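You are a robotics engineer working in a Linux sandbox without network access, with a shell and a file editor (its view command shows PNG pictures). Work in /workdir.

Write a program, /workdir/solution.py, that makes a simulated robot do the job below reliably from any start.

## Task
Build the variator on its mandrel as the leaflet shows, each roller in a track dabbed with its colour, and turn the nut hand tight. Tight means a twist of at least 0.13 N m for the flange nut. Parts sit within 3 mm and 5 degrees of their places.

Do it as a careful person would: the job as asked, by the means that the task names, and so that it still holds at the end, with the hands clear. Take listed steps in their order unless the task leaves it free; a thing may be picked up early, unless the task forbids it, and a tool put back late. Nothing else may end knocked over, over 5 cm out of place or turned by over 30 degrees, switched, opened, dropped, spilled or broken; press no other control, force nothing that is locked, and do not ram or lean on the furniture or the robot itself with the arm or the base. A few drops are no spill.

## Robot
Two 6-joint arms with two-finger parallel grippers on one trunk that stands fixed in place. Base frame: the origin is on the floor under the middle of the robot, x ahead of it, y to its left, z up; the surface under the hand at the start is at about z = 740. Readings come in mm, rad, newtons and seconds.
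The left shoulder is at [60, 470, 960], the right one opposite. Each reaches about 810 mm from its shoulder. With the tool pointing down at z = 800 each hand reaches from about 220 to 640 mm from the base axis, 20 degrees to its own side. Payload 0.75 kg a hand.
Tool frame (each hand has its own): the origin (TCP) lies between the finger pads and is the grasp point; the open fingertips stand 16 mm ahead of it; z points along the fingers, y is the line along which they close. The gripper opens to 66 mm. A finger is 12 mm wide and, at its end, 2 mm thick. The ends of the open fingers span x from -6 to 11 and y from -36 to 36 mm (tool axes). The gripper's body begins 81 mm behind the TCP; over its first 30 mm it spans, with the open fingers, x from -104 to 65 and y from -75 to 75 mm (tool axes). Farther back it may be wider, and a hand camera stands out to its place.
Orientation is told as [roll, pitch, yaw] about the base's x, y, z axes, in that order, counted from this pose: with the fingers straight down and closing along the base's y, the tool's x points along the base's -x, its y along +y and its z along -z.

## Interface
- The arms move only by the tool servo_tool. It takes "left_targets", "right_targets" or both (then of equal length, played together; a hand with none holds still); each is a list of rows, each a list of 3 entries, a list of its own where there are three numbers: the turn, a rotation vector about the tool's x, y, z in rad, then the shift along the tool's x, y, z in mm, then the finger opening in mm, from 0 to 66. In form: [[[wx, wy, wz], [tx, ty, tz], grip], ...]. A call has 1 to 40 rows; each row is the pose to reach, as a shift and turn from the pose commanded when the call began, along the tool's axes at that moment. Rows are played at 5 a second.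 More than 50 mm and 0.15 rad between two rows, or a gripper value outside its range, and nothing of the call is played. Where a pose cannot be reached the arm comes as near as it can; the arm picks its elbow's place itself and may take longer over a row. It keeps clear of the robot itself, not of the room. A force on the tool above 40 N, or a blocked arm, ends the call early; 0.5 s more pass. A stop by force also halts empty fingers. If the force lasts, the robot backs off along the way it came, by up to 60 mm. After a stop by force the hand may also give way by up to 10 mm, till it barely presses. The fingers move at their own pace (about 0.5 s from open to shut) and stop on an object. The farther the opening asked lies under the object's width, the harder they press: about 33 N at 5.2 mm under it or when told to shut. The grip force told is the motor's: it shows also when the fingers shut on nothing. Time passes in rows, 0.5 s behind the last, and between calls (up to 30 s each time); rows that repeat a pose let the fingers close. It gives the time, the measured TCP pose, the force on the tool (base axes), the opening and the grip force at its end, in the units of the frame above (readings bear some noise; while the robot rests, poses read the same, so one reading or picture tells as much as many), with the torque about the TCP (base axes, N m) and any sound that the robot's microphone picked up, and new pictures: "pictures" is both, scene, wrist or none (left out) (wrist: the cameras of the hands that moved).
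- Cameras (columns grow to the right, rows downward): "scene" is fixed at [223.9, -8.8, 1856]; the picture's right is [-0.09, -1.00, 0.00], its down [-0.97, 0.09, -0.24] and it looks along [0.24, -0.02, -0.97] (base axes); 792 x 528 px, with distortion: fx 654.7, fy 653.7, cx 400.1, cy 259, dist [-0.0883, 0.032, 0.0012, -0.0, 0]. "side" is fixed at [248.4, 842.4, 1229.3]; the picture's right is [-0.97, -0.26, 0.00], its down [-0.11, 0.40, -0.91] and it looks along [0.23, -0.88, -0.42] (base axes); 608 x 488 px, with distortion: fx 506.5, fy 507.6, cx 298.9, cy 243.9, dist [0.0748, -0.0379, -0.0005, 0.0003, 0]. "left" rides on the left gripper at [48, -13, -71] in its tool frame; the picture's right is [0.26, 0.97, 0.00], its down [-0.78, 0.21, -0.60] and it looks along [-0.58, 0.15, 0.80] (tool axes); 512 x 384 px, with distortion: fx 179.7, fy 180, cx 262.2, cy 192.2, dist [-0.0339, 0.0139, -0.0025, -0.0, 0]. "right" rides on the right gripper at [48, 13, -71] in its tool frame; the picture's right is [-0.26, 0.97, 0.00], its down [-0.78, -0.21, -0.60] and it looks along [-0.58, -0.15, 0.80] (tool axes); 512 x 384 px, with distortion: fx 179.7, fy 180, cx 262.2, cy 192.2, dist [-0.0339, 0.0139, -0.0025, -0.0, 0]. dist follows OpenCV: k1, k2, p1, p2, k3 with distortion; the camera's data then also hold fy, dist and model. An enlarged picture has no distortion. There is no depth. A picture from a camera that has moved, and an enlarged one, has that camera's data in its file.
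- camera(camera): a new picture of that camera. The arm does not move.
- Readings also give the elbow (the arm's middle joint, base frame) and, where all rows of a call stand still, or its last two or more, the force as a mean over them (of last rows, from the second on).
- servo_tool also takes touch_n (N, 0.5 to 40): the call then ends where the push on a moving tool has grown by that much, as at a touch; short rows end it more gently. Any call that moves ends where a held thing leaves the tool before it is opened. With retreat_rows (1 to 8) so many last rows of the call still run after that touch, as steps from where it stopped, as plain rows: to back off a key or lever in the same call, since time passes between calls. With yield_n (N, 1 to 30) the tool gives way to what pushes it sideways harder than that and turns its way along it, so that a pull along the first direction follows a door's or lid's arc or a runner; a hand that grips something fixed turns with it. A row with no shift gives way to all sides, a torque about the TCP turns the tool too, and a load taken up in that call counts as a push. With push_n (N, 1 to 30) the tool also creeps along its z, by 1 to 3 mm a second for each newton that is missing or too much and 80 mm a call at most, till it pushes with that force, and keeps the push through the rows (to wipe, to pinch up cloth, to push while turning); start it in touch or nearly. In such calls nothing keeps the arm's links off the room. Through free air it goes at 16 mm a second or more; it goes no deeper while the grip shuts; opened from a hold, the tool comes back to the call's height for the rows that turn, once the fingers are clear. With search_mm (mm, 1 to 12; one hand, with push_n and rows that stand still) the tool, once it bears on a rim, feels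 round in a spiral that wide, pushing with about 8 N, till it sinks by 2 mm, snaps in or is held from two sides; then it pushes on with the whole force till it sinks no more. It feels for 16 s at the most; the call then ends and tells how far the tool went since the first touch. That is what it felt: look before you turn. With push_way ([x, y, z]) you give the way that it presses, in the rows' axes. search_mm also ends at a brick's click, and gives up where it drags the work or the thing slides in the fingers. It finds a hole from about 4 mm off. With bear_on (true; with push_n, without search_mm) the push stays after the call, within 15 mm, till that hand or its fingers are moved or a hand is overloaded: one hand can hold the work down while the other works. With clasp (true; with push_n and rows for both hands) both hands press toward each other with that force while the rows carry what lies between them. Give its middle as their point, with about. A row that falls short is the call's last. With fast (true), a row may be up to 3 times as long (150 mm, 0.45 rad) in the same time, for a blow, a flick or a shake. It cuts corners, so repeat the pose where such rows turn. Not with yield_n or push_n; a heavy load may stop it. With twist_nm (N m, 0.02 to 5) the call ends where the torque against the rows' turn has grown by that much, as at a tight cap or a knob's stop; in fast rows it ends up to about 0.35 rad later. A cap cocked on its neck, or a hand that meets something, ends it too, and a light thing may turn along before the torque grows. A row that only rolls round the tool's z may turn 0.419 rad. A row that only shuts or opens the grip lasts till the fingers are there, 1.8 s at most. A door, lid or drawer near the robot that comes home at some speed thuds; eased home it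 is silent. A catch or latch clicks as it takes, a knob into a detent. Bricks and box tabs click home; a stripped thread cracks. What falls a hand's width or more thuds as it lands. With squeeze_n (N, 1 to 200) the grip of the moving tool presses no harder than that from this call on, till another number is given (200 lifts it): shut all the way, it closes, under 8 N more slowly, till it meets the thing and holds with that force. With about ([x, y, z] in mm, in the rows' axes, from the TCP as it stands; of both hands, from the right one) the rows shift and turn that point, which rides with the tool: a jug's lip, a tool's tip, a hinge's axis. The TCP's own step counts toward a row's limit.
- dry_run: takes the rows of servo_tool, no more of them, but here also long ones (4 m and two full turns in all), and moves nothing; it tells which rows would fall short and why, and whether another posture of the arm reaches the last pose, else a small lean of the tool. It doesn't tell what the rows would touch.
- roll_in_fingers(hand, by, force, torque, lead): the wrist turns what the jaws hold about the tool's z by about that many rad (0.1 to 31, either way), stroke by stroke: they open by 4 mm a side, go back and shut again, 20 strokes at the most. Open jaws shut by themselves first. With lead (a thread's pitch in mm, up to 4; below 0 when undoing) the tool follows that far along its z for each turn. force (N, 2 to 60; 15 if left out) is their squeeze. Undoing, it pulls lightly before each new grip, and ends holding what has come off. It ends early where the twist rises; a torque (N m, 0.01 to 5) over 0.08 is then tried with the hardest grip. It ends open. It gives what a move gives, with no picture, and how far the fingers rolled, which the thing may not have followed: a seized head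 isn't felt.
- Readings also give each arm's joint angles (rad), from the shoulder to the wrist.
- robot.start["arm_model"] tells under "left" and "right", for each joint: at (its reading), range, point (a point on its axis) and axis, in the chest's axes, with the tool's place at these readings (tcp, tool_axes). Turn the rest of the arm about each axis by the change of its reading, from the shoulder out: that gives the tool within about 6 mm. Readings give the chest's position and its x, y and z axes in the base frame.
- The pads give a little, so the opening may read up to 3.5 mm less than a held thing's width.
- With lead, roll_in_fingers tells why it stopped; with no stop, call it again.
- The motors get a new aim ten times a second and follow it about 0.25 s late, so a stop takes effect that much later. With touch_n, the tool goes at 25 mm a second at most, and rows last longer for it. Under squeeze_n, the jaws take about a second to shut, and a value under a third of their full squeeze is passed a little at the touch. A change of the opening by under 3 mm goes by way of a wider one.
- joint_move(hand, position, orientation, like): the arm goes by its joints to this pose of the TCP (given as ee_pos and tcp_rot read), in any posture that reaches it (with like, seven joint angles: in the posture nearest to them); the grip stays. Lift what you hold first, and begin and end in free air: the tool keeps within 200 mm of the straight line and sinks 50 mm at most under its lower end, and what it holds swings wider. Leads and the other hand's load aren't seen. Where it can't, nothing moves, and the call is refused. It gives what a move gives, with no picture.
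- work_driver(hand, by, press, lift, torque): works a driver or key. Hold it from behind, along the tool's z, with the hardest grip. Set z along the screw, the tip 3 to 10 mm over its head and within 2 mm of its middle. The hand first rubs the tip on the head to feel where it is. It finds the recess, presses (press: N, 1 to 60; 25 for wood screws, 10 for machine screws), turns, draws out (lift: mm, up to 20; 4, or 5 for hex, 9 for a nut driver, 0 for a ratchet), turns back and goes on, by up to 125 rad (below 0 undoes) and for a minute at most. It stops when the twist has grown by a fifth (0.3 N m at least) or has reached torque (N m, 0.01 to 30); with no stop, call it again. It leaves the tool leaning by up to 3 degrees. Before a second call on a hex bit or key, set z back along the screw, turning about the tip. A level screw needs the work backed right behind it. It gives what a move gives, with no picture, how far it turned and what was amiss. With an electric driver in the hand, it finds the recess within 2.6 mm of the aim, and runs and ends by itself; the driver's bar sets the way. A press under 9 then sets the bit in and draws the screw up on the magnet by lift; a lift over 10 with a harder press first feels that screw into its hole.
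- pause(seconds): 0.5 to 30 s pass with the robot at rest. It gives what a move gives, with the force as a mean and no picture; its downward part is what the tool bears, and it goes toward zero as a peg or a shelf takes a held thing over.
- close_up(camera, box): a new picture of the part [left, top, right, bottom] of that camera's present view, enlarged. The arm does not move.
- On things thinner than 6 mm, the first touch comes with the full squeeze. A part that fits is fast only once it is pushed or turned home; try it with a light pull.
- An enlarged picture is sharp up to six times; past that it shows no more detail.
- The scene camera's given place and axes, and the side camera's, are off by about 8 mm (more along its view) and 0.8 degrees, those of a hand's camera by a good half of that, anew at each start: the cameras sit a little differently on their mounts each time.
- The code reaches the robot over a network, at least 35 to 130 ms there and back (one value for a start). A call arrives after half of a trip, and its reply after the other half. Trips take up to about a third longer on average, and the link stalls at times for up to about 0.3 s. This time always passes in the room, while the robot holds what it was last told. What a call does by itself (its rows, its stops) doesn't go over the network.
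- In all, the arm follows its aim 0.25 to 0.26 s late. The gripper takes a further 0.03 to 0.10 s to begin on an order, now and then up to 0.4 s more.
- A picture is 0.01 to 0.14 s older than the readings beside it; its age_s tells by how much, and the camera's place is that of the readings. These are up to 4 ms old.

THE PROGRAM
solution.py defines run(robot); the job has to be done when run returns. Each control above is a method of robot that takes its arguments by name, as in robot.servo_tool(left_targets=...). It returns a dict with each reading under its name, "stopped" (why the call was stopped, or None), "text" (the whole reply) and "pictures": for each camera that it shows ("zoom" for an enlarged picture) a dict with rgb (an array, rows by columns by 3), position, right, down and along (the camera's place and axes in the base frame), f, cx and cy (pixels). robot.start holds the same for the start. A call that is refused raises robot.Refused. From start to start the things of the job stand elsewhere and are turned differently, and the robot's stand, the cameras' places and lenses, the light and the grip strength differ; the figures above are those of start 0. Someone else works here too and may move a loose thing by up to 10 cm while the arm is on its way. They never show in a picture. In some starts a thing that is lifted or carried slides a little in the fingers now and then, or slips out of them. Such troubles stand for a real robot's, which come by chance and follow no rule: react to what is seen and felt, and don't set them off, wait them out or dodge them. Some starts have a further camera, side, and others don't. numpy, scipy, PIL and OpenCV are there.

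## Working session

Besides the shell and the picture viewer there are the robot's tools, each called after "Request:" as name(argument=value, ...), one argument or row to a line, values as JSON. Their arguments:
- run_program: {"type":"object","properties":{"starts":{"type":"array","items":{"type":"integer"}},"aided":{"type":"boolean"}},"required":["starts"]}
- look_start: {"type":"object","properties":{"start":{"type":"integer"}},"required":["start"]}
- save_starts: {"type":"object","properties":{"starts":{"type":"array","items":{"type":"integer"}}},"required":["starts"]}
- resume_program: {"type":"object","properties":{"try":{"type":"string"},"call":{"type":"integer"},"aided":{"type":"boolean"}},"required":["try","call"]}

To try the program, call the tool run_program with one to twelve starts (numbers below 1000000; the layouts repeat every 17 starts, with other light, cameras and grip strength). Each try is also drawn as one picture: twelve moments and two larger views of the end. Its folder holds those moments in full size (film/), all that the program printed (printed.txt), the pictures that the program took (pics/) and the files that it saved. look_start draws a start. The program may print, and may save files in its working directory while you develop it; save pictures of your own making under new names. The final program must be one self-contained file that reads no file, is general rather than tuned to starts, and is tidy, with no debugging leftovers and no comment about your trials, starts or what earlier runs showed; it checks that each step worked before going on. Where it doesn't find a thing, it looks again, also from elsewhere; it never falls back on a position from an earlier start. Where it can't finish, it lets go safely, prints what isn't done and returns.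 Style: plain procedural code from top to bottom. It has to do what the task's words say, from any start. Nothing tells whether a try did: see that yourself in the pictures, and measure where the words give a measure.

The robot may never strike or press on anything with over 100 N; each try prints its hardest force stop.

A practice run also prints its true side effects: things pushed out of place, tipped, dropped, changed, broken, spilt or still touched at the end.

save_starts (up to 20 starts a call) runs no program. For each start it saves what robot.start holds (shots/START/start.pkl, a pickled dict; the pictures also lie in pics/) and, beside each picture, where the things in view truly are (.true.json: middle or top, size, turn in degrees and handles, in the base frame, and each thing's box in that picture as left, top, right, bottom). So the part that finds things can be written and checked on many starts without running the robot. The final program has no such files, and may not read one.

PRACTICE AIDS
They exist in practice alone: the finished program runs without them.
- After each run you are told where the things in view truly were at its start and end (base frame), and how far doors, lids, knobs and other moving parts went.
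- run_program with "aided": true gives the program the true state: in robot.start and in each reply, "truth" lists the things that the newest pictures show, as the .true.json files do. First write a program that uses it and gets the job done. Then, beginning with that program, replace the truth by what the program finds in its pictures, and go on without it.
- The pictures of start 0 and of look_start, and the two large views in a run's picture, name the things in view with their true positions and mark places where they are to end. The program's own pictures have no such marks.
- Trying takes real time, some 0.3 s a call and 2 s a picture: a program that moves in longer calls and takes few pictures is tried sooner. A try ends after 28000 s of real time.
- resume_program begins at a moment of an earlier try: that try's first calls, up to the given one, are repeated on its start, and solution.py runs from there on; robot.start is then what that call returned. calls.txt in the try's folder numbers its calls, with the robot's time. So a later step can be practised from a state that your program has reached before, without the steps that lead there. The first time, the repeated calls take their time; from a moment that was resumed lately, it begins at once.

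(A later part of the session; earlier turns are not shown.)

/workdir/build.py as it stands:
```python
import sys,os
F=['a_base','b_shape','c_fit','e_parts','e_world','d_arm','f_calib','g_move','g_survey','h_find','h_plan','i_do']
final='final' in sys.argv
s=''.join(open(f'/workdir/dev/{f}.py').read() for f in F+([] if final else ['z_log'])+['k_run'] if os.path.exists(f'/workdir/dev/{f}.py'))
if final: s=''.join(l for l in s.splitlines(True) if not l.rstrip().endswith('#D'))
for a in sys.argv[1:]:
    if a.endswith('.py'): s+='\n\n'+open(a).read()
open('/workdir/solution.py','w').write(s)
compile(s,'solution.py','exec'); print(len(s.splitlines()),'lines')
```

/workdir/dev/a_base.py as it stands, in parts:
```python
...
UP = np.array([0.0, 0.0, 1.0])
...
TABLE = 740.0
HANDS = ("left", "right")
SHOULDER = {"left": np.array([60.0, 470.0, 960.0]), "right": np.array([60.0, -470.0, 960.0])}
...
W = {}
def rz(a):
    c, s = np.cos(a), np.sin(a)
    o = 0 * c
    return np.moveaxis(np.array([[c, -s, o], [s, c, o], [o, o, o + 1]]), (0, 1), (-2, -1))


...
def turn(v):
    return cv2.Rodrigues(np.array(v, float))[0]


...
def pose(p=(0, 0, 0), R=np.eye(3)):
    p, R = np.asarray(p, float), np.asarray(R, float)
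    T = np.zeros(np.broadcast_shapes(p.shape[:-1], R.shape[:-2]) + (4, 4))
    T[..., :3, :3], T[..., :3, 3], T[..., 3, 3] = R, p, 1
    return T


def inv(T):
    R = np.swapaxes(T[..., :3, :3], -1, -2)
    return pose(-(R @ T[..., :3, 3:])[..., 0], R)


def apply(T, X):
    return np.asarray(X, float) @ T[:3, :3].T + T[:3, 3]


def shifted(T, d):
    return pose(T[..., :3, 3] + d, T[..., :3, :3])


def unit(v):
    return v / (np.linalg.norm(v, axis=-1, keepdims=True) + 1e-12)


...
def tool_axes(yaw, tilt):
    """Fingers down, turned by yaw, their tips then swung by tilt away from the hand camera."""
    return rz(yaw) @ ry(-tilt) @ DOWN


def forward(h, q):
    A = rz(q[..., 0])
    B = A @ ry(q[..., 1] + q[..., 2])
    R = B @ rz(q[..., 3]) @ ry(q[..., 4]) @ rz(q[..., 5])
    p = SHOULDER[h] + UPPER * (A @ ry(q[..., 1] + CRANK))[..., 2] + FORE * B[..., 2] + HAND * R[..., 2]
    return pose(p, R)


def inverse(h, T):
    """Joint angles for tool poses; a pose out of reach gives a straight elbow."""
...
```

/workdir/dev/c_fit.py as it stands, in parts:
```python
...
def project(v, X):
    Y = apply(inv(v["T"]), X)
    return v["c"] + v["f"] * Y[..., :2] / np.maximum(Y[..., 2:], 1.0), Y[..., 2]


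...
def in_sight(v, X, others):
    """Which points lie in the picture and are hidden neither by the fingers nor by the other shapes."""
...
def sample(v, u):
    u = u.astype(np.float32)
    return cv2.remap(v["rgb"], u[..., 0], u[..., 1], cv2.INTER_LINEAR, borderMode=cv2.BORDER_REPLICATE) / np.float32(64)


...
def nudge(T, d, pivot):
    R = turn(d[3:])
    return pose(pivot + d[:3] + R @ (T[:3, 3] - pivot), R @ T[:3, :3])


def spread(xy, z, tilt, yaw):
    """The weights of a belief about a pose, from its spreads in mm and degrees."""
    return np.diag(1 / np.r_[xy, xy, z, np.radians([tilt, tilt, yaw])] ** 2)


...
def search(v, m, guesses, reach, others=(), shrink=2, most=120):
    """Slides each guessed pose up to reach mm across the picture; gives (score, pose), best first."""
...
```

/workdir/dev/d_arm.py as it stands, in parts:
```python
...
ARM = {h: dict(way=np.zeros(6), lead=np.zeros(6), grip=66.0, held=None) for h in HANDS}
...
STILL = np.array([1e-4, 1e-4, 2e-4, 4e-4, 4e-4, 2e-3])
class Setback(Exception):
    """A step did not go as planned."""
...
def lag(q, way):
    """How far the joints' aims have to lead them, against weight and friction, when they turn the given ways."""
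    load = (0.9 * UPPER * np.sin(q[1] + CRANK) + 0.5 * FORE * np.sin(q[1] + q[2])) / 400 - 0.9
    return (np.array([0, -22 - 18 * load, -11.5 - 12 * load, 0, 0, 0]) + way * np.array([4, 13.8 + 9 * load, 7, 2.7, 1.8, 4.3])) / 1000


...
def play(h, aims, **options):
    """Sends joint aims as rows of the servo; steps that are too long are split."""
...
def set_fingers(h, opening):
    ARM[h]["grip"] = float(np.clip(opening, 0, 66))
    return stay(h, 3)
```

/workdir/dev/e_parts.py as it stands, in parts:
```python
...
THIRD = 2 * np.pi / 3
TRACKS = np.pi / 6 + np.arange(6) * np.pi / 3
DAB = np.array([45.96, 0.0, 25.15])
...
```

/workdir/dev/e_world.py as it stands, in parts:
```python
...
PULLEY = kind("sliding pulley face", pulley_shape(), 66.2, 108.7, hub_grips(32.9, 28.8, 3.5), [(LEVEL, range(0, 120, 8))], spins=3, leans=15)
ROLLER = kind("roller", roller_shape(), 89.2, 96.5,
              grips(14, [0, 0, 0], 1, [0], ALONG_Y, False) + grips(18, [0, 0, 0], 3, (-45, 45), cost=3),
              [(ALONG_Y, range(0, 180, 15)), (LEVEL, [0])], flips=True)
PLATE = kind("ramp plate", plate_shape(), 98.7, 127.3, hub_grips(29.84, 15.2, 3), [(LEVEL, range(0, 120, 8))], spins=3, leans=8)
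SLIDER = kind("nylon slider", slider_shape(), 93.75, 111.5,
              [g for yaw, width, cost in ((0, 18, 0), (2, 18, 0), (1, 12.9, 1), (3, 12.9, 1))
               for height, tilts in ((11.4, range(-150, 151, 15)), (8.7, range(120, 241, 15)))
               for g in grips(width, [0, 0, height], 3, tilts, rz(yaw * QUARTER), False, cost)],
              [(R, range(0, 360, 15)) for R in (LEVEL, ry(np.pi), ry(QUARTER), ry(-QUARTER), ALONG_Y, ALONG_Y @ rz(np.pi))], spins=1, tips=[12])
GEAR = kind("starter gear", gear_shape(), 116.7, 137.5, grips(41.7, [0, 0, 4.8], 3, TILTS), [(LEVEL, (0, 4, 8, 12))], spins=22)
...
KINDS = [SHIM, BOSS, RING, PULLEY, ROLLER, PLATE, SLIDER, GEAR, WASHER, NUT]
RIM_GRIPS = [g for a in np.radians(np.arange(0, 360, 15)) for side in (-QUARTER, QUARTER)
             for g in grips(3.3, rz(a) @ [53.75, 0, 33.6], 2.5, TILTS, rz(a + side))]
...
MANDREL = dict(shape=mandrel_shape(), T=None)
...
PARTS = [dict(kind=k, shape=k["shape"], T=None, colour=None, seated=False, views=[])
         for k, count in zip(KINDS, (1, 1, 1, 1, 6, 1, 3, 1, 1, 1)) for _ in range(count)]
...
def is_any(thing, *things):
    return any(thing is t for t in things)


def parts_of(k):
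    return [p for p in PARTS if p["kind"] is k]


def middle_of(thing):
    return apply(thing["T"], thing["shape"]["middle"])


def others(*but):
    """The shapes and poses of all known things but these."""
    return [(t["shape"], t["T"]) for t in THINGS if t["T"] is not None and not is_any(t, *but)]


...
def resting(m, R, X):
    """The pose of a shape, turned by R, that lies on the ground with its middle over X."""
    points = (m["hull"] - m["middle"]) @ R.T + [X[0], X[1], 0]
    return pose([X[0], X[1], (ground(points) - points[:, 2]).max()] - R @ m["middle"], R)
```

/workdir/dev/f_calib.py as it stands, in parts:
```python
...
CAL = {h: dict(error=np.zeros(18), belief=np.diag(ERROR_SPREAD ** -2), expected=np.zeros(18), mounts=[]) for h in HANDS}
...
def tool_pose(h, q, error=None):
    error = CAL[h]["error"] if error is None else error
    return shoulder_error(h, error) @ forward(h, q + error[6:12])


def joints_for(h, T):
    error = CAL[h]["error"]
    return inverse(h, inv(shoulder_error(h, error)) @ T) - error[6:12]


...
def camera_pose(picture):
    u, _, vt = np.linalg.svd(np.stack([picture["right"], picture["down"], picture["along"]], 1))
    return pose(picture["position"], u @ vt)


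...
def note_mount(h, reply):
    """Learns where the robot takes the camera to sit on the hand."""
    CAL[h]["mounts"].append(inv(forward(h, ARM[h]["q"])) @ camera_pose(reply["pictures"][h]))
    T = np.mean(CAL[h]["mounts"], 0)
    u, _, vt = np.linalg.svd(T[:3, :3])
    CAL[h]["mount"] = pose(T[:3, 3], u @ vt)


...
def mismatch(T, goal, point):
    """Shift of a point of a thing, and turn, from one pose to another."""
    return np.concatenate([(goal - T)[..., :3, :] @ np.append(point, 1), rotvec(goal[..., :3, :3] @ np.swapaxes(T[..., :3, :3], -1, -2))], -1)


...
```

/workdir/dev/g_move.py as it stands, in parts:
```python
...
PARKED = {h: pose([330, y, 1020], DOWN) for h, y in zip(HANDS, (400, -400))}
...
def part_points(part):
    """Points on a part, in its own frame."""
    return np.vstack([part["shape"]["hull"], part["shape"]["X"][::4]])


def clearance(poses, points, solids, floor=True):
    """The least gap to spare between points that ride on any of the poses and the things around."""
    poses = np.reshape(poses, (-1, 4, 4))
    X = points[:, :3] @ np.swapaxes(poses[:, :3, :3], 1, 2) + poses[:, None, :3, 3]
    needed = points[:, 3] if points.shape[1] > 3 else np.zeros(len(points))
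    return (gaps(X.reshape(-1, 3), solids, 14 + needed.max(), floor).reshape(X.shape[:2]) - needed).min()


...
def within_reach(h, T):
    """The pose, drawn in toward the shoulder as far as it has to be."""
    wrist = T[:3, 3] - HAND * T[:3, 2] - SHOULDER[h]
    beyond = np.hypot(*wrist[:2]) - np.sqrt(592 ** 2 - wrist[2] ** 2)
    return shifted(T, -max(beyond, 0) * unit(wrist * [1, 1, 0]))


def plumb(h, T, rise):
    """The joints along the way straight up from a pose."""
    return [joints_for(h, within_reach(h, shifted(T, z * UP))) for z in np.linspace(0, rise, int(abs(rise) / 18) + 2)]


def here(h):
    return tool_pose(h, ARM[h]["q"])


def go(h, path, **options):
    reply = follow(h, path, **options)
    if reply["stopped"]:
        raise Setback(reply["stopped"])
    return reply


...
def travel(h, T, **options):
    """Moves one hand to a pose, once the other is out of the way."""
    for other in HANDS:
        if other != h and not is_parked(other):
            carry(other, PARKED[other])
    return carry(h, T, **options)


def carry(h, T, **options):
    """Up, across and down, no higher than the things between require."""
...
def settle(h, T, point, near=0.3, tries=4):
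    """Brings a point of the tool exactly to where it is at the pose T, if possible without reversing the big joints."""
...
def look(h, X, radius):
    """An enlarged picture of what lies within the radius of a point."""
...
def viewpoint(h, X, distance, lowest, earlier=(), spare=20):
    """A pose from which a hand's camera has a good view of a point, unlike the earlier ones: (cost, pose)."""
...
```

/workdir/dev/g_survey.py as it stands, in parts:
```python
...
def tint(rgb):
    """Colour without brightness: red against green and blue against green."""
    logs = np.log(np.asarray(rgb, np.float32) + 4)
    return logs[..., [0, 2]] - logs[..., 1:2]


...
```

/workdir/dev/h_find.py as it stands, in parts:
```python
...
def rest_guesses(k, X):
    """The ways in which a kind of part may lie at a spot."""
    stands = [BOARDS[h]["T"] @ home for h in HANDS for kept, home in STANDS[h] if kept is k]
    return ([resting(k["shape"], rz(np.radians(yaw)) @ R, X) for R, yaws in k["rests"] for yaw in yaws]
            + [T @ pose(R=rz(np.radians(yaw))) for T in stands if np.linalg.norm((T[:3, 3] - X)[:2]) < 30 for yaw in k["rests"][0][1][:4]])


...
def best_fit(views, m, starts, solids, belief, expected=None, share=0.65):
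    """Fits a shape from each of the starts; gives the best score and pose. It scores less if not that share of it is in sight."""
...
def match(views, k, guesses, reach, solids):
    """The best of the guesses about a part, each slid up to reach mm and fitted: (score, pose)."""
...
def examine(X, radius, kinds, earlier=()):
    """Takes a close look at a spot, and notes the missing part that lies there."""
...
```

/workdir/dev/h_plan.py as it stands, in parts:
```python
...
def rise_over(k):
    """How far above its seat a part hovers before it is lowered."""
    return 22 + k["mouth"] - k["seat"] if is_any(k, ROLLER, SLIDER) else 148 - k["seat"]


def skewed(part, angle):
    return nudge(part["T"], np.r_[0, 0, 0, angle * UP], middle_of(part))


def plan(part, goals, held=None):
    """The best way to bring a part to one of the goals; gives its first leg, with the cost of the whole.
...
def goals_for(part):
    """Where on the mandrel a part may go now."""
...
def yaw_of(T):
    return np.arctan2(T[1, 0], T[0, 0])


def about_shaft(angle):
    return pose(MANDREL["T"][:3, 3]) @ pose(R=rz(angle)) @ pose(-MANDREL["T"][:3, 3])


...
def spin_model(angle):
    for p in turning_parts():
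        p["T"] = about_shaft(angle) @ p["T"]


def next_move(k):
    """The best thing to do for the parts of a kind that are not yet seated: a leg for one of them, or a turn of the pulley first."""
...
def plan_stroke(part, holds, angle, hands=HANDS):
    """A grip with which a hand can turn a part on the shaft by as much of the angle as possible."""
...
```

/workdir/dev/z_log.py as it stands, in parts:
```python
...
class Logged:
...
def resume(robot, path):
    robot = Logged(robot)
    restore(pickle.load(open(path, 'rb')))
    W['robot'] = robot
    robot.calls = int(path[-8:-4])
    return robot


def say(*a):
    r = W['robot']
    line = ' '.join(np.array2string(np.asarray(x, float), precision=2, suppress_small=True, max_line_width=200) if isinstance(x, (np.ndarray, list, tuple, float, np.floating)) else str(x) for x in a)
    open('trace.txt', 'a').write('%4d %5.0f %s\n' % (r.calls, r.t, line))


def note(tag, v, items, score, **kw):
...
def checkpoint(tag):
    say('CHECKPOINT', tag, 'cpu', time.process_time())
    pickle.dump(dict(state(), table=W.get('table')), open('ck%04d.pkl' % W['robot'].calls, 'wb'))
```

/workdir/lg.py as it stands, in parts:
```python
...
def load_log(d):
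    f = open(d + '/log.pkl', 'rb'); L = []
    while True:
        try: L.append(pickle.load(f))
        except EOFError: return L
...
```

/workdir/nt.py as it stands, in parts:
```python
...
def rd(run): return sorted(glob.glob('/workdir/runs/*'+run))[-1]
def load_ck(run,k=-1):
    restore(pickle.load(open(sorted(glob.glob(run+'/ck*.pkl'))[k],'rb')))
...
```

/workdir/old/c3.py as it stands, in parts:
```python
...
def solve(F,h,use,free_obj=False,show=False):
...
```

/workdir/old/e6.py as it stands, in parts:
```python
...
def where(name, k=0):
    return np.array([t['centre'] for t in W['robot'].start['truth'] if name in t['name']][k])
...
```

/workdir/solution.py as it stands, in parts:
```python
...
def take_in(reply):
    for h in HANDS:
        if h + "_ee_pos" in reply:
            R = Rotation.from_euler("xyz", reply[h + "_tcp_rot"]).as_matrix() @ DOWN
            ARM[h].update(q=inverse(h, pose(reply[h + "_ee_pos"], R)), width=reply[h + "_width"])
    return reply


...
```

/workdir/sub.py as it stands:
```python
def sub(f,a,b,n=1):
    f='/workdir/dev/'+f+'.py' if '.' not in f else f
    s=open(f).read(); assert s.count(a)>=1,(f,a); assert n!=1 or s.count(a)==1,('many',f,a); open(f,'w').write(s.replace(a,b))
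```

View /workdir/pics/m.png

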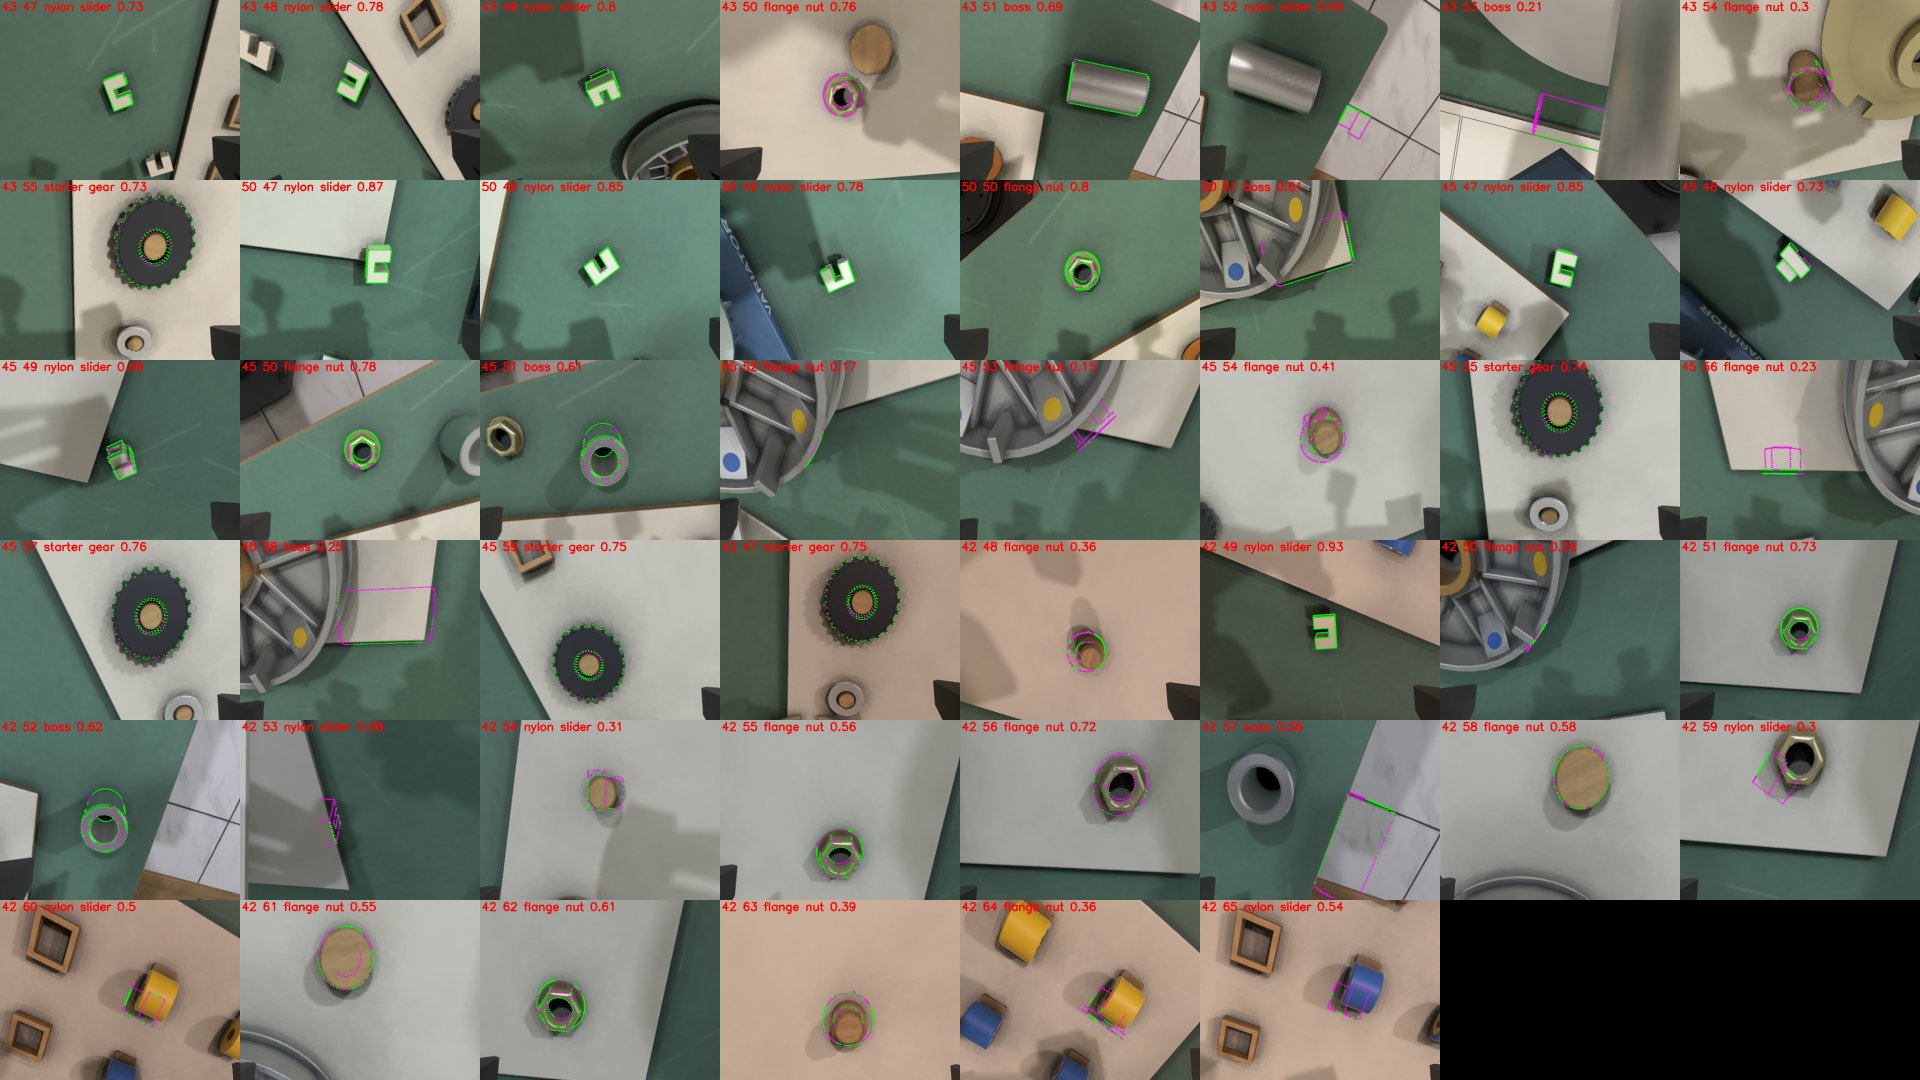

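View /workdir/start0/pics/000_scene.png

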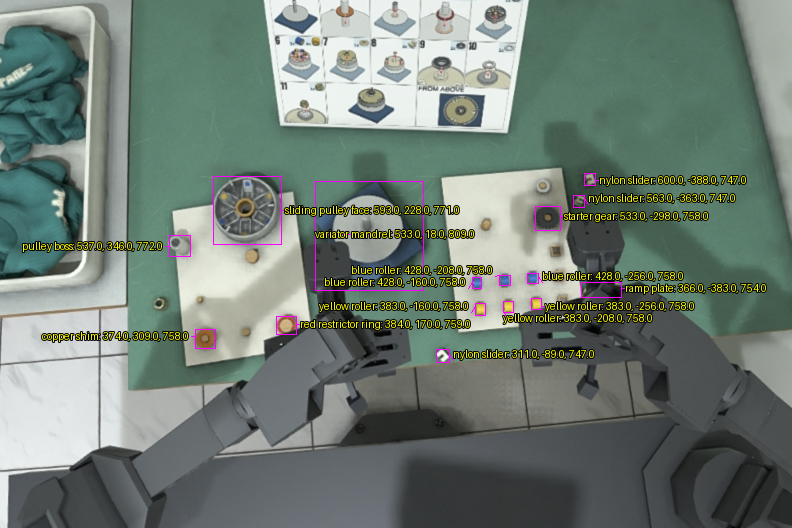

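```bash
cd /workdir
cat > dev/i_do.py <<'E'


# ---------------------------------------------------------------- watching the parts and the work

def alike(k, poses, T):
    """Of the poses and those that look the same for a kind of part, the one nearest to T."""
    poses = (np.reshape(poses, (-1, 1, 4, 4)) @ k["same"]).reshape(-1, 4, 4)
    return poses[np.linalg.norm(mismatch(T, poses, k["shape"]["middle"]) * [1, 1, 1, 20, 20, 20], axis=1).argmin()]


def apart(part, T):
    """By how many mm a pose differs from the one believed for a part."""
    return np.linalg.norm(mismatch(part["T"], T, part["shape"]["middle"]) * [1, 1, 1, 25, 25, 25])


def see_loose(h, part):
    """Looks at a part that lies under the hand and corrects its pose; gives by how much."""
    k, X = part["kind"], middle_of(part)
    v = look(h, X, k["shape"]["radius"] + 12)
    score, T = match([v], k, [part["T"]], 8, others(part))
    if score < 0.62:
        score, T = max((score, T), match([v], k, rest_guesses(k, X), 14, others(part)), key=lambda r: r[0])
    note("loose " + k["name"], v, [(k["shape"], T)], score)  #D
    if score < 0.48:
        part["T"] = None
        raise Setback("the " + k["name"] + " is not where it was")
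    T = alike(k, T, part["T"])
    say("  moved", mismatch(part["T"], T, k["shape"]["middle"]) * [1, 1, 1, 57, 57, 57])  #D
    change, part["T"] = apart(part, T), T
    return change


def see_held(h):
    """Looks how the part sits in the fingers; gives by how much that differs from what was believed."""
    part = ARM[h]["held"]
    k, m = part["kind"], part["shape"]
    part["T"] = here(h) @ part["in_hand"]
    v = look(h, middle_of(part), m["radius"] + 7)
    part["T"], solids = v["tool"] @ part["in_hand"], others(part)
    axes = np.kron(np.eye(2), v["tool"][:3, :3])
    belief = axes @ np.diag(1 / np.r_[1.5, 0.4, 1.5, np.radians([2, 8, 3])] ** 2) @ axes.T
    starts = [part["T"] @ pose(R=rz(np.radians(a))) for a in ((0, -5, 5) if k is GEAR else (0,))]
    score, T = best_fit([v], m, starts, solids, belief, share=0.4)
    if score < 0.55:
        pad = apply(v["tool"], part["grip"]["pad"])
        guesses = [nudge(G, np.r_[0, 0, 0, a * v["tool"][:3, 1]], pad) for G in starts for a in np.radians(np.arange(-45, 46, 7.5))]
        starts = [G for _, G in search(v, m, guesses, 6, solids, 3)[:5]] or starts
        score, T = max((score, T), best_fit([v], m, starts, solids, belief / 4, share=0.4), key=lambda r: r[0])
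    note("held " + k["name"], v, [(m, T)], score)  #D
    if score < 0.35:
        return 0.0
    say("  slid", mismatch(part["in_hand"], inv(v["tool"]) @ T, m["middle"]) * [1, 1, 1, 57, 57, 57], "width", ARM[h]["width"])  #D
    change = apart(part, T)
    part.update(T=T, in_hand=inv(v["tool"]) @ T)
    part["grip"] = dict(part["grip"], G=inv(part["in_hand"]))
    return change


def move_work(T):
    """Takes the mandrel, with all that is on it, to stand at T."""
    step = T @ inv(MANDREL["T"])
    for thing in [MANDREL] + [p for p in PARTS if p["seated"]]:
        thing["T"] = step @ thing["T"]


def see_work(h):
    """Looks at the mandrel and what turns on it, and corrects their poses."""
    v = look(h, apply(MANDREL["T"], [0, 0, 70]), 85)
    score, T = best_fit([v], MANDREL["shape"], [MANDREL["T"]], others(MANDREL), spread(1, 0.2, 0.03, 1), share=0.1)
    note("work mandrel", v, [(MANDREL["shape"], T)], score)  #D
    say("  off", mismatch(MANDREL["T"], T, np.zeros(3)) * [1, 1, 1, 57, 57, 57])  #D
    if score < 0.45:
        raise Setback("the mandrel is not where it was")
    move_work(T)
    for part in [p for p in PARTS if p["seated"] and is_any(p["kind"], PULLEY, PLATE)]:
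        starts = [part["T"] @ pose(R=rz(np.radians(a))) for a in (0, -3, 3, -7, 7)]
        score, T = best_fit([v], part["shape"], starts, others(part), spread(0.5, 0.2, 0.3, 5), share=0.1)
        note("work " + part["kind"]["name"], v, [(part["shape"], T)], score)  #D
        say("  off", mismatch(part["T"], T, np.zeros(3)) * [1, 1, 1, 57, 57, 57])  #D
        if score > 0.45:
            step = T @ inv(part["T"])
            for p in [part] + [p for p in parts_of(ROLLER if part["kind"] is PULLEY else SLIDER) if p["seated"]]:
                p["T"] = step @ p["T"]
    return v


def read_dabs(h):
    """Notes which colour each track of the seated pulley face is dabbed with."""
    face, blueness, earlier = parts_of(PULLEY)[0], np.zeros(6), []
    while np.count_nonzero(blueness) < 5 and len(earlier) < 4:
        earlier.append(viewpoint(h, middle_of(face), 190, 900, earlier)[1])
        travel(h, earlier[-1])
        v = see_work(h)
        for n, a in enumerate(TRACKS):
            X = apply(face["T"] @ pose(R=rz(a)), DAB + 2.2 * np.array([(0, 0, 0), (0, 1, 0), (0, -1, 0), (0.74, 0, 0.68), (-0.74, 0, -0.68)]) + 0.2 * UP)
            X = X[in_sight(v, X, others())]
            if len(X) > 1:
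                blueness[n] += np.diff(tint(np.median(sample(v, project(v, X)[0][None])[0], 0)))[0]
    say("dabs", blueness)  #D
    face["dabs"] = ["blue" if b > np.median(blueness) else "yellow" for b in blueness]


def see_seated(h, part, goal):
    """Looks whether a part that was let go has reached its seat."""
    k, m = part["kind"], part["shape"]
    part["T"] = goal
    v = look(h, middle_of(part), m["radius"] + 12)
    starts = [shifted(goal, z * UP) for z in (0, 2, 5)]
    score, T = best_fit([v], m, starts, others(part), spread(1 if is_any(k, ROLLER, SLIDER) else 0.4, 3, 3, 5), share=0.2)
    note("seated " + k["name"], v, [(m, T)], score)  #D
    miss = mismatch(goal, T, m["middle"])
    say("  off", miss * [1, 1, 1, 57, 57, 57])  #D
    part.update(T=shifted(T, -miss[2] * UP), seated=True)


# ---------------------------------------------------------------- handling the parts

def rise(h, height, **options):
    return go(h, plumb(h, here(h), height)[1:], stride=15, **options)


def descend(h, T, point, near=0.3):
    """Brings the tool down to a pose, the last of the way in short steps."""
    above = here(h)[2, 3] - T[2, 3]
    if above > 8:
        go(h, plumb(h, shifted(T, 6 * UP), above - 6)[::-1][1:], stride=15)
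    for z, limit in ((1.8, 0.8), (0, near)):
        if here(h)[2, 3] > T[2, 3] + z + 8:
            raise Setback("the hand met something on its way down")
        off = settle(h, shifted(T, z * UP), point, limit)
        say("  settled", z, off)  #D
    if off > 1.2:
        raise Setback("the hand met something on its way down")


def creep(h, point, to, force=3.0):
    """Lets a point of the tool creep down toward a place till it meets something; gives how far above the place it ends."""
    arm = ARM[h]
    while True:
        at, before = apply(here(h), point), arm["q"]
        left = at[2] - to[2]
        down = joints_for(h, shifted(here(h), -3 * UP)) - before
        lead = np.where(np.abs(down) > 4 * STILL, lag(before, np.sign(down)), arm["lead"])
        aim = forward(h, before + lead)
        moved = tool_pose(h, inverse(h, shifted(aim, 2 * np.eye(4, 3, -1))) - lead)[:, :3] @ np.append(point, 1)
        way = unit(np.linalg.solve((moved[1:] - moved[0]).T, np.append((to - at)[:2], -np.clip(left, 15, 25))))
        rows = int(np.clip(left / 2.2 + 2, 3, 10))
        reply = play(h, [before + lead] * rows, push_n=force, push_way=(way @ aim[:3, :3]).tolist())
        if reply["stopped"]:
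            raise Setback(reply["stopped"])
        arm["way"] = np.where(np.abs(arm["q"] - before) > 4 * STILL, np.sign(arm["q"] - before), arm["way"])
        arm["lead"] = lag(arm["q"], arm["way"])
        went = at[2] - apply(here(h), point)[2]
        say("  creep", rows, "went", went, "now", apply(here(h), point) - to, "force", reply[h + "_ft_force"])  #D
        if left - went < 0.6 or went < 0.4:
            return left - went


def close_on(h, width):
    set_fingers(h, 0)
    say("  closed", ARM[h]["width"], "for", width)  #D
    if not width - 4.5 < ARM[h]["width"] < width + 1.5:
        raise Setback("the fingers did not close on the part")


def way_out(part):
    """The shift to the side that a part needs before it can be lifted past its neighbours."""
    solids = [(p["shape"], p["T"]) for p in PARTS if p is not part and p["T"] is not None and not p["seated"]]
    shifts = [np.zeros(3)] + [8 * rz(a)[:, 0] for a in np.arange(8) * np.pi / 4]
    room = [clearance(shifted(part["T"], d + np.arange(2, 30, 1.5)[:, None] * UP), part_points(part), solids, floor=False) for d in shifts]
    return shifts[0 if room[0] > 0 else np.argmax(room)]


def pick(part, leg):
    """Takes a part up, unless a close look shows that it needs another grip."""
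    h, grip = leg["hand"], leg["grip"]
    ARM[h]["grip"] = min(leg["opening"], 66)
    travel(h, within_reach(h, shifted(skewed(part, leg["skew"]) @ grip["G"], 40 * UP)))
    if see_loose(h, part) > 3.5:
        return
    descend(h, skewed(part, leg["skew"]) @ grip["G"], grip["pad"], 0.4)
    close_on(h, grip["width"])
    in_hand = inv(here(h)) @ skewed(part, leg["skew"])
    in_hand[1, 3] = inv(grip["G"])[1, 3]
    part.update(in_hand=in_hand, grip=grip)
    ARM[h]["held"] = part
    aside = way_out(part)
    if aside.any():
        go(h, [joints_for(h, shifted(here(h), aside + UP))], stride=4)
    rise(h, 35)
    see_held(h)


def let_go(h, opening, height):
    set_fingers(h, opening)
    ARM[h]["held"] = None
    rise(h, height)


def put_aside(part, leg):
    """Puts the held part down on the table, to be taken up another way."""
    h, k = leg["hand"], part["kind"]
    travel(h, within_reach(h, shifted(leg["to"] @ inv(part["in_hand"]), 35 * UP)))
    if see_held(h) > 3.5:
        return
    point = apply(part["in_hand"], k["shape"]["middle"])
    descend(h, shifted(leg["to"] @ inv(part["in_hand"]), (leg["lift"] + 3) * UP), point, 0.8)
    creep(h, point, apply(leg["to"], k["shape"]["middle"]))
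    let_go(h, leg["release"], 40)
    R = min((leg["to"][:3, :3] @ R.T for R, _ in k["rests"]), key=lambda R: -R[2, 2])
    part["T"] = resting(k["shape"], turn(np.cross(R[:, 2], UP)) @ leg["to"][:3, :3], apply(leg["to"], k["shape"]["middle"]))


def fit_on(part, leg):
    """Lowers the held part onto its seat and lets it go."""
    h, k = leg["hand"], part["kind"]
    travel(h, within_reach(h, shifted(leg["to"] @ inv(part["in_hand"]), rise_over(k) * UP)))
    slid = see_held(h)
    see_work(h)
    goal = alike(k, goals_for(part), leg["to"])
    if slid > 3.5 or np.linalg.norm((goal - leg["to"])[:3, 3]) > 5:
        return
    gates = [(goal, k["mouth"])]
    if k is SLIDER:
        plate = parts_of(PLATE)[0]["T"]
        goal = alike(k, [plate @ pose(R=rz(n * THIRD)) @ pose([44, 0, k["seat"] - PLATE["seat"]]) for n in range(3)], goal)
        gates.append((goal, PLATE["seat"] + 2.5))
    for T, mouth in gates:
        over = shifted(T, (mouth - k["seat"] + 1.5) * UP)
        foot = apply(inv(T), np.append(apply(T, k["shape"]["middle"])[:2], apply(T, k["shape"]["hull"])[:, 2].min()))
        descend(h, over @ inv(part["in_hand"]), apply(part["in_hand"], foot))
        if see_held(h) > 0.4:
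            say("  again", settle(h, over @ inv(part["in_hand"]), apply(part["in_hand"], foot)))  #D
        if T is not goal:
            creep(h, apply(part["in_hand"], foot), apply(T, foot) + 15 * UP)
    left = creep(h, apply(part["in_hand"], foot), apply(goal, foot))
    say("  left", left, "lift", leg["lift"])  #D
    if left > leg["lift"] + 2.5:
        raise Setback("the " + k["name"] + " does not go down")
    let_go(h, leg["release"], max(40, 150 + TABLE - apply(here(h), part["grip"]["pad"])[2]))
    see_seated(h, part, goal)
    if k is PULLEY:
        read_dabs(h)


def spin(angle):
    """Turns the pulley face on its boss, so that the next place to fill comes within reach."""
    plate = parts_of(PLATE)[0]
    part, holds = (plate, PLATE["grips"]) if plate["seated"] else (parts_of(PULLEY)[0], RIM_GRIPS)
    stroke = plan_stroke(part, holds, angle)
    h, grip = stroke["hand"], stroke["grip"]
    say("spin", h, np.degrees(stroke["angle"]), "of", np.degrees(angle))  #D
    ARM[h]["grip"] = stroke["opening"]
    travel(h, within_reach(h, shifted(part["T"] @ grip["G"], 35 * UP)))
    see_work(h)
    descend(h, part["T"] @ grip["G"], grip["pad"], 0.5)
    close_on(h, grip["width"])
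    start = here(h)
    go(h, list(joints_for(h, about_shaft(np.linspace(0, stroke["angle"], int(abs(stroke["angle"]) / 0.07) + 2)[1:]) @ start)))
    spin_model(yaw_of(here(h) @ inv(start)))
    let_go(h, stroke["opening"], 35)
    see_work(h)


def advance(k):
    """Does the next thing that brings a part of this kind nearer to its seat."""
    for h in HANDS:
        part = ARM[h]["held"]
        if part:
            leg = plan(part, goals_for(part), (h, part["grip"]))
            say("PUT", k["name"], h, leg.get("home"), leg["cost"], leg.get("lift"), leg.get("release"))  #D
            if leg["cost"] == np.inf:
                raise Setback("no way to go on with the " + k["name"])
            return fit_on(part, leg) if leg["home"] else put_aside(part, leg)
    move = next_move(k)
    say("MOVE", k["name"], move.get("hand"), move["cost"], len(move.get("legs", [])), move.get("opening"))  #D
    if move["cost"] == np.inf:
        raise Setback("no way to take the " + k["name"])
    return spin(move["turn"]) if "turn" in move else pick(move["part"], move)


def build():
    for k in KINDS[:-1]:
        for _ in range(12 * len(parts_of(k))):
            if not all(p["seated"] for p in parts_of(k)):
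                checkpoint(k["name"])  #D
                advance(k)
E
python3 - <<'E'
from sub import sub
sub('h_find','''any(p["T"] is None and not p.get("held") for p in parts_of(k))''','''any(p["T"] is None for p in parts_of(k))''')
E
cat > x2.py <<'E'
def run(robot):
    resume(robot, '/workdir/runs/018_start46/ck0083.pkl')
    try:
        build()
    except Setback as e:
        say('SETBACK', e); print(e)
E
python3 build.py x2.py
```

```text
1900 lines
```

Request:
resume_program(
  try="018_start46",
  call=83,
)

```text
start 46: the program ran to its end; ended at 149 s after 25 calls; force stops 0; side effects: var shim is still touched; var shim does not stay where it was left; picture: runs/019_start46/film.png
truly, at the start (base frame, mm): variator mandrel middle [330.0, 91.0, 809.0], turned -6.0 degrees; copper shim middle [367.0, 386.0, 758.0], turned -92.0 degrees; pulley boss middle [520.0, 399.0, 772.0], turned -4.0 degrees; red restrictor ring middle [362.0, 246.0, 759.0], turned -92.0 degrees; sliding pulley face middle [525.0, 219.0, 771.0], turned -161.0 degrees; yellow roller middle [332.0, -151.0, 758.0], turned -179.0 degrees; blue roller middle [377.0, -150.0, 758.0], turned -179.0 degrees; yellow roller middle [333.0, -199.0, 758.0], turned -179.0 degrees; blue roller middle [378.0, -198.0, 758.0], turned -179.0 degrees; yellow roller middle [334.0, -247.0, 758.0], turned -179.0 degrees; blue roller middle [379.0, -246.0, 758.0], turned -179.0 degrees; ramp plate middle [341.0, -389.0, 749.0], turned 15.0 degrees; nylon slider middle [286.0, -6.0, 747.0], turned -31.0 degrees; nylon slider middle [567.0, -233.0, 756.0], turned -114.0 degrees; nylon slider middle [603.0, -22.0, 747.0], turned 140.0 degrees; starter gear middle [484.0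, -287.0, 758.0], turned -89.0 degrees
truly, at the end (base frame, mm): variator mandrel middle [330.0, 91.0, 809.0], turned -6.0 degrees; copper shim middle [328.0, 92.0, 881.0], turned -126.0 degrees; pulley boss middle [520.0, 399.0, 772.0], turned -4.0 degrees; red restrictor ring middle [362.0, 246.0, 759.0], turned -92.0 degrees; sliding pulley face middle [525.0, 219.0, 771.0], turned -161.0 degrees; yellow roller middle [332.0, -151.0, 758.0], turned -179.0 degrees; blue roller middle [377.0, -150.0, 758.0], turned -179.0 degrees; yellow roller middle [333.0, -199.0, 758.0], turned -179.0 degrees; blue roller middle [378.0, -198.0, 758.0], turned -179.0 degrees; yellow roller middle [334.0, -247.0, 758.0], turned -179.0 degrees; blue roller middle [379.0, -246.0, 758.0], turned -179.0 degrees; ramp plate middle [341.0, -389.0, 749.0], turned 15.0 degrees; nylon slider middle [286.0, -6.0, 747.0], turned -31.0 degrees; nylon slider middle [567.0, -233.0, 756.0], turned -114.0 degrees; nylon slider middle [603.0, -22.0, 747.0], turned 140.0 degrees; starter gear middle [484.0, -287.0, 758.0], turned -89.0 degrees
the hand met something on its way down
```

```bash
cd /workdir; cat runs/019_start46/trace.txt; python3 nt.py 019_start46 "" 4 480
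```

```text
  83   121 CHECKPOINT copper shim cpu 0.64
  83   121 MOVE copper shim left 10.01 1 45.
  85   124 loose copper shim v2 0.68
  85   124   moved [ 1.43  0.7  -0.03  0.    0.03  0.19]
  90   130   settled 1.8 0.78
  94   134   settled 0 0.93
  95   135   closed 31. for 33.
  97   136 held copper shim v3 0.71
  97   136   slid [-0.33  0.22 -0.53 -0.9   1.63  0.06] width 31.
  97   136 CHECKPOINT copper shim cpu 0.85
  97   136 PUT copper shim left True 10.61 2 41.
  99   141 held copper shim v4 0.66
  99   141   slid [-0.   -0.01 -0.01 -0.06  0.02  0.  ] width 31.
 100   141 work mandrel v5 0.75
 100   141   off [ 0.17 -0.23  0.16 -0.01  0.01 -0.05]
 104   146   settled 1.8 2.38
 108   149   settled 0 1.64
 108   149 SETBACK the hand met something on its way down
4
```

View /workdir/pics/m.png

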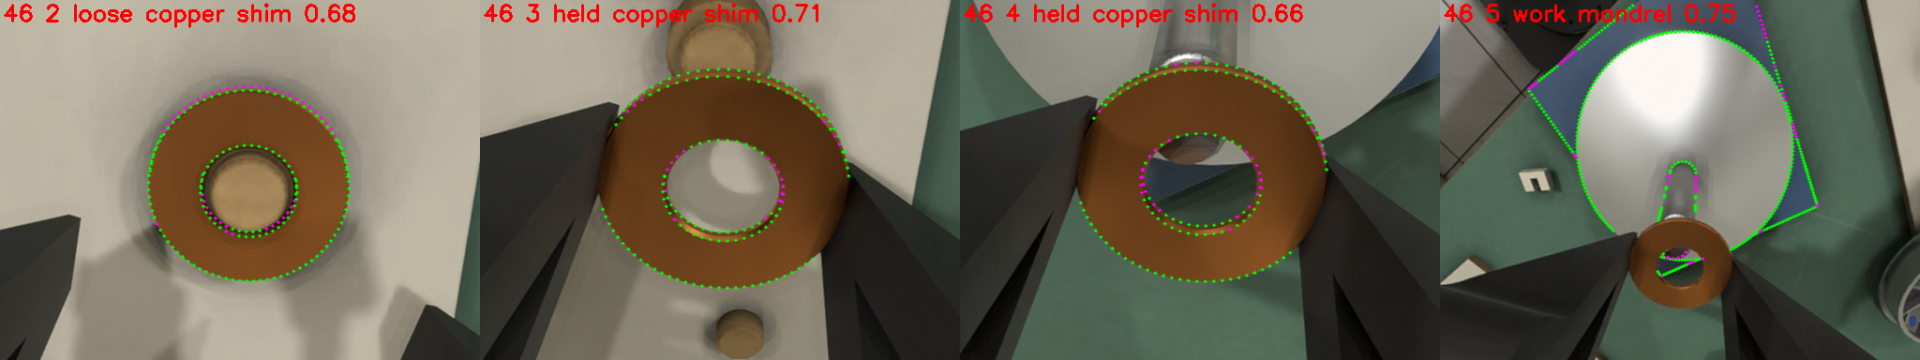

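```bash
cd /workdir; cat > jl.py <<'E'
"""python3 jl.py RUN first last : joint-level log"""
from nt import *
run=rd(sys.argv[1]); a,b=int(sys.argv[2]),int(sys.argv[3]); load_ck(run)
L=load_log(run); off=0
first=int(open(run+'/trace.txt').readline().split()[0]) if L[1]['call']==1 and 'resum' in open(run+'/solution.py').read().split('def run')[-1] else 0
last={}
for d in L:
    if d['tag']=='close_up': continue
    take_in(d)
    for h in HANDS:
        rows=d['args'].get(h+'_targets')
        q=ARM[h]['q']
        if rows and a<=d['call']<=b:
            D=pose(rows[-1][1],turn(rows[-1][0])); dq=inverse(h,forward(h,last[h])@D)-last[h]
            opts={k:v for k,v in d['args'].items() if not k.endswith('targets') and k!='push_way'}
            f=lambda x,p=1:np.array2string(np.asarray(x,float),precision=p,suppress_small=True,floatmode='fixed',max_line_width=200)
            print(d['call'],h[0],len(rows),'cmd',f(dq*1000),'got',f((q-last[h])*1000),'p',f(here(h)[:3,3]),'F',f(d[h+'_ft_force'],0),'w',d[h+'_width'],opts or '',d['stopped'] or '')
        last[h]=q
E
python3 jl.py 019_start46 84 108
```

```text
84 l 13 cmd [-117.1 -389.2  867.4   -1.0 -462.1   65.9] got [-109.3 -396.2  857.5    3.6 -461.2   63.9] p [372.9 390.3 811.2] F [2. 0. 4.] w 44.8  
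86 l 5 cmd [   1.1  101.8    5.9   -4.4 -109.1   -8.4] got [  -0.2  101.1    8.5   -3.7 -115.7  -11.9] p [375.4 389.3 776.1] F [ 2. -0.  4.] w 44.8  
87 l 2 cmd [ 0.0 12.4  0.0  7.2 -9.0 -0.0] got [ 0.9 17.1  0.4 -1.3 -5.2  6.2] p [373.2 390.1 770.4] F [-1.  0.  3.] w 44.8  
88 l 2 cmd [  8.3 -25.5 -15.9  -0.0  -1.0   0.0] got [-1.0 -6.1 -8.1  6.1 -3.7 -0.6] p [378.6 389.1 773.8] F [ 0.  0. -4.] w 44.8  
89 l 2 cmd [ 1.4 24.2 20.3 -5.5  5.8 -0.3] got [ 0.2  1.1 12.4 -4.7  2.2 -3.1] p [372.5 390.1 771.3] F [-0. -1.  3.] w 44.8  
90 l 2 cmd [  1.0   0.0  -0.0  -1.5 -15.6   7.8] got [-0.7  0.3 -0.6  3.2 -7.6  1.1] p [374.3 389.8 771.3] F [ 0. -1.  3.] w 44.8  
91 l 2 cmd [ 1.7  3.6  0.0 -4.6 -6.6 -0.1] got [  3.3   3.8   1.3  -4.5 -11.1   3.6] p [375.3 390.2 769.8] F [-0. -1.  3.] w 44.8  
92 l 2 cmd [ 0.0  0.0 -0.0 -4.7  4.8  7.2] got [ 0.4  1.0 -0.1 -7.9  6.4  8.5] p [373.7 389.8 769.5] F [-2. -1.  2.] w 44.8  
93 l 2 cmd [  0.0   0.0   0.0   7.5  -9.6 -12.2] got [ -1.1   0.5   0.3   2.4 -10.9  -3.4] p [375.6 389.3 769.3] F [-0.  0.  3.] w 44.8  
94 l 2 cmd [ 0.0 -0.0 -0.0  2.8  7.5 -3.8] got [ 0.9  0.6  0.1  5.3  6.0 -6.8] p [374.5 390.5 769.1] F [-2. -0.  3.] w 44.8  
95 l 3 cmd [ 0.0 -0.0  0.0  0.0  0.0 -0.0] got [ 0.5 -0.1  0.9 -1.8 -0.8  1.0] p [374.3 390.5 769.0] F [ 1. -1.  1.] w 31.0  
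96 l 5 cmd [   2.0 -119.0  -22.4    1.5  111.2   -0.4] got [   2.6 -103.1  -13.7    4.9  108.7   -7.1] p [376.5 391.2 805.6] F [ 2. -1. -5.] w 31.0  
98 l 20 cmd [-676.3  198.7 -686.0  -39.6  484.8  -80.4] got [-670.5  190.8 -697.0  -17.7  488.7  -82.8] p [340.0  94.5 898.0] F [2. 1. 4.] w 31.0  
101 l 2 cmd [-18.2   1.3  17.6   6.0 -23.2   0.2] got [-13.9   1.8  20.0   1.4 -28.3  -4.4] p [334.6  91.2 891.6] F [ 1. -1.  3.] w 31.0  
102 l 2 cmd [ 0.0  0.0  0.0 13.5  4.6  0.0] got [-1.9  0.9  2.1 15.8  3.5  1.2] p [335.4  93.5 890.5] F [0. 2. 1.] w 31.0  
103 l 2 cmd [ 11.7 -25.5 -16.6 -16.2   1.7   9.9] got [ -0.5   0.8 -12.0 -12.4  10.5   3.8] p [334.3  90.8 893.5] F [-1.  0. -5.] w 31.0  
104 l 2 cmd [ 5.7 -0.0  0.0  7.8  1.2 -0.1] got [ 6.8 -6.9  1.9  3.1 -7.6  1.5] p [338.2  92.0 896.3] F [ 3. -5. -2.] w 31.0  
105 l 2 cmd [ -8.9  25.4  22.4  -7.6 -10.1   0.3] got [ 0.5  7.3 12.4 -6.3 -0.3 -0.3] p [334.8  94.8 889.3] F [-3.  4.  2.] w 31.0  
106 l 2 cmd [ -1.4 -25.3 -18.7  10.1  -5.8  -0.0] got [ -0.6  -1.0  -5.8   6.7 -10.6   1.1] p [338.0  92.2 891.5] F [ 1.  1. -5.] w 31.0  
107 l 2 cmd [-0.8  0.0 -0.0 -7.2 10.8  0.0] got [-2.8 -4.7 -0.5 -0.7  2.0 -0.7] p [336.9  91.3 893.8] F [ 4. -5. -4.] w 31.0  
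108 l 2 cmd [10.1 25.8 15.9 -1.0  2.2 -0.1] got [ 0.2  0.6  5.5 -0.9  5.8 -0.0] p [335.1  93.6 891.9] F [ 0. -1.  2.] w 31.0  
```

```bash
cd /workdir
cat > x3.py <<'E'
def run(robot):
    robot = Logged(robot)
    W["robot"] = robot
    take_in(robot.start)
    for h in HANDS:
        note_mount(h, robot.start)
    h = 'left'
    carry('right', PARKED['right'])
    tag = int(abs(robot.start['left_ee_pos'][0] * 10 + robot.start['right_ee_pos'][1] * 10))
    T0 = pose([450, 200, 960], tool_axes(-0.6, 0.3))
    out = unit((T0[:3, 3] - SHOULDER[h]) * [1, 1, 0])
    u = unit(-UP - 0.5 * out + 0.5 * np.cross(UP, out))
    def exact():
        p = robot.close_up(camera=h, box=[240, 170, 272, 194])['pictures']['zoom']
        return camera_pose(p) @ inv(CAL[h]['mount'])
    R = []
    for name, size, opts, kind in [('plain', 3, {}, 't'), ('plain', 1, {}, 't'), ('plain', 0.4, {}, 't'), ('touch', 3, dict(touch_n=40), 't'), ('yield', 3, dict(yield_n=30), 't'),
                                   ('twist', 3, dict(twist_nm=5), 't'), ('rows6', 3, {}, 'r'), ('creep1', 0, dict(push_n=1), 'c'), ('creep3', 0, dict(push_n=3), 'c')]:
        carry(h, shifted(T0, -20 * u))
        go(h, [joints_for(h, T0)], stride=8)
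        poses, ee = [exact()], [forward(h, ARM[h]['q'])]
        d = forward(h, ARM[h]['q'] + ARM[h]['lead'])[:3, :3].T @ u
        for n in range(9):
            if kind == 'c':
                r = robot.servo_tool(left_targets=[[[0, 0, 0], [0, 0, 0], 66]] * (1 + n % 3), push_way=d.tolist(), **opts)
            else:
                r = robot.servo_tool(left_targets=[[[0, 0, 0], (d * size * f).tolist(), 66] for f in ([1, 1] if kind == 't' else np.linspace(1 / 6, 1, 6))], **opts)
            take_in(r)
            poses.append(exact()); ee.append(forward(h, ARM[h]['q']))
        ARM[h]['lead'] = lag(ARM[h]['q'], ARM[h]['way'])
        R.append((name, size, u, out, np.array(poses), np.array(ee)))
    pickle.dump(R, open('steps.pkl', 'wb'))
E
python3 build.py x3.py
```

```text
1926 lines
```

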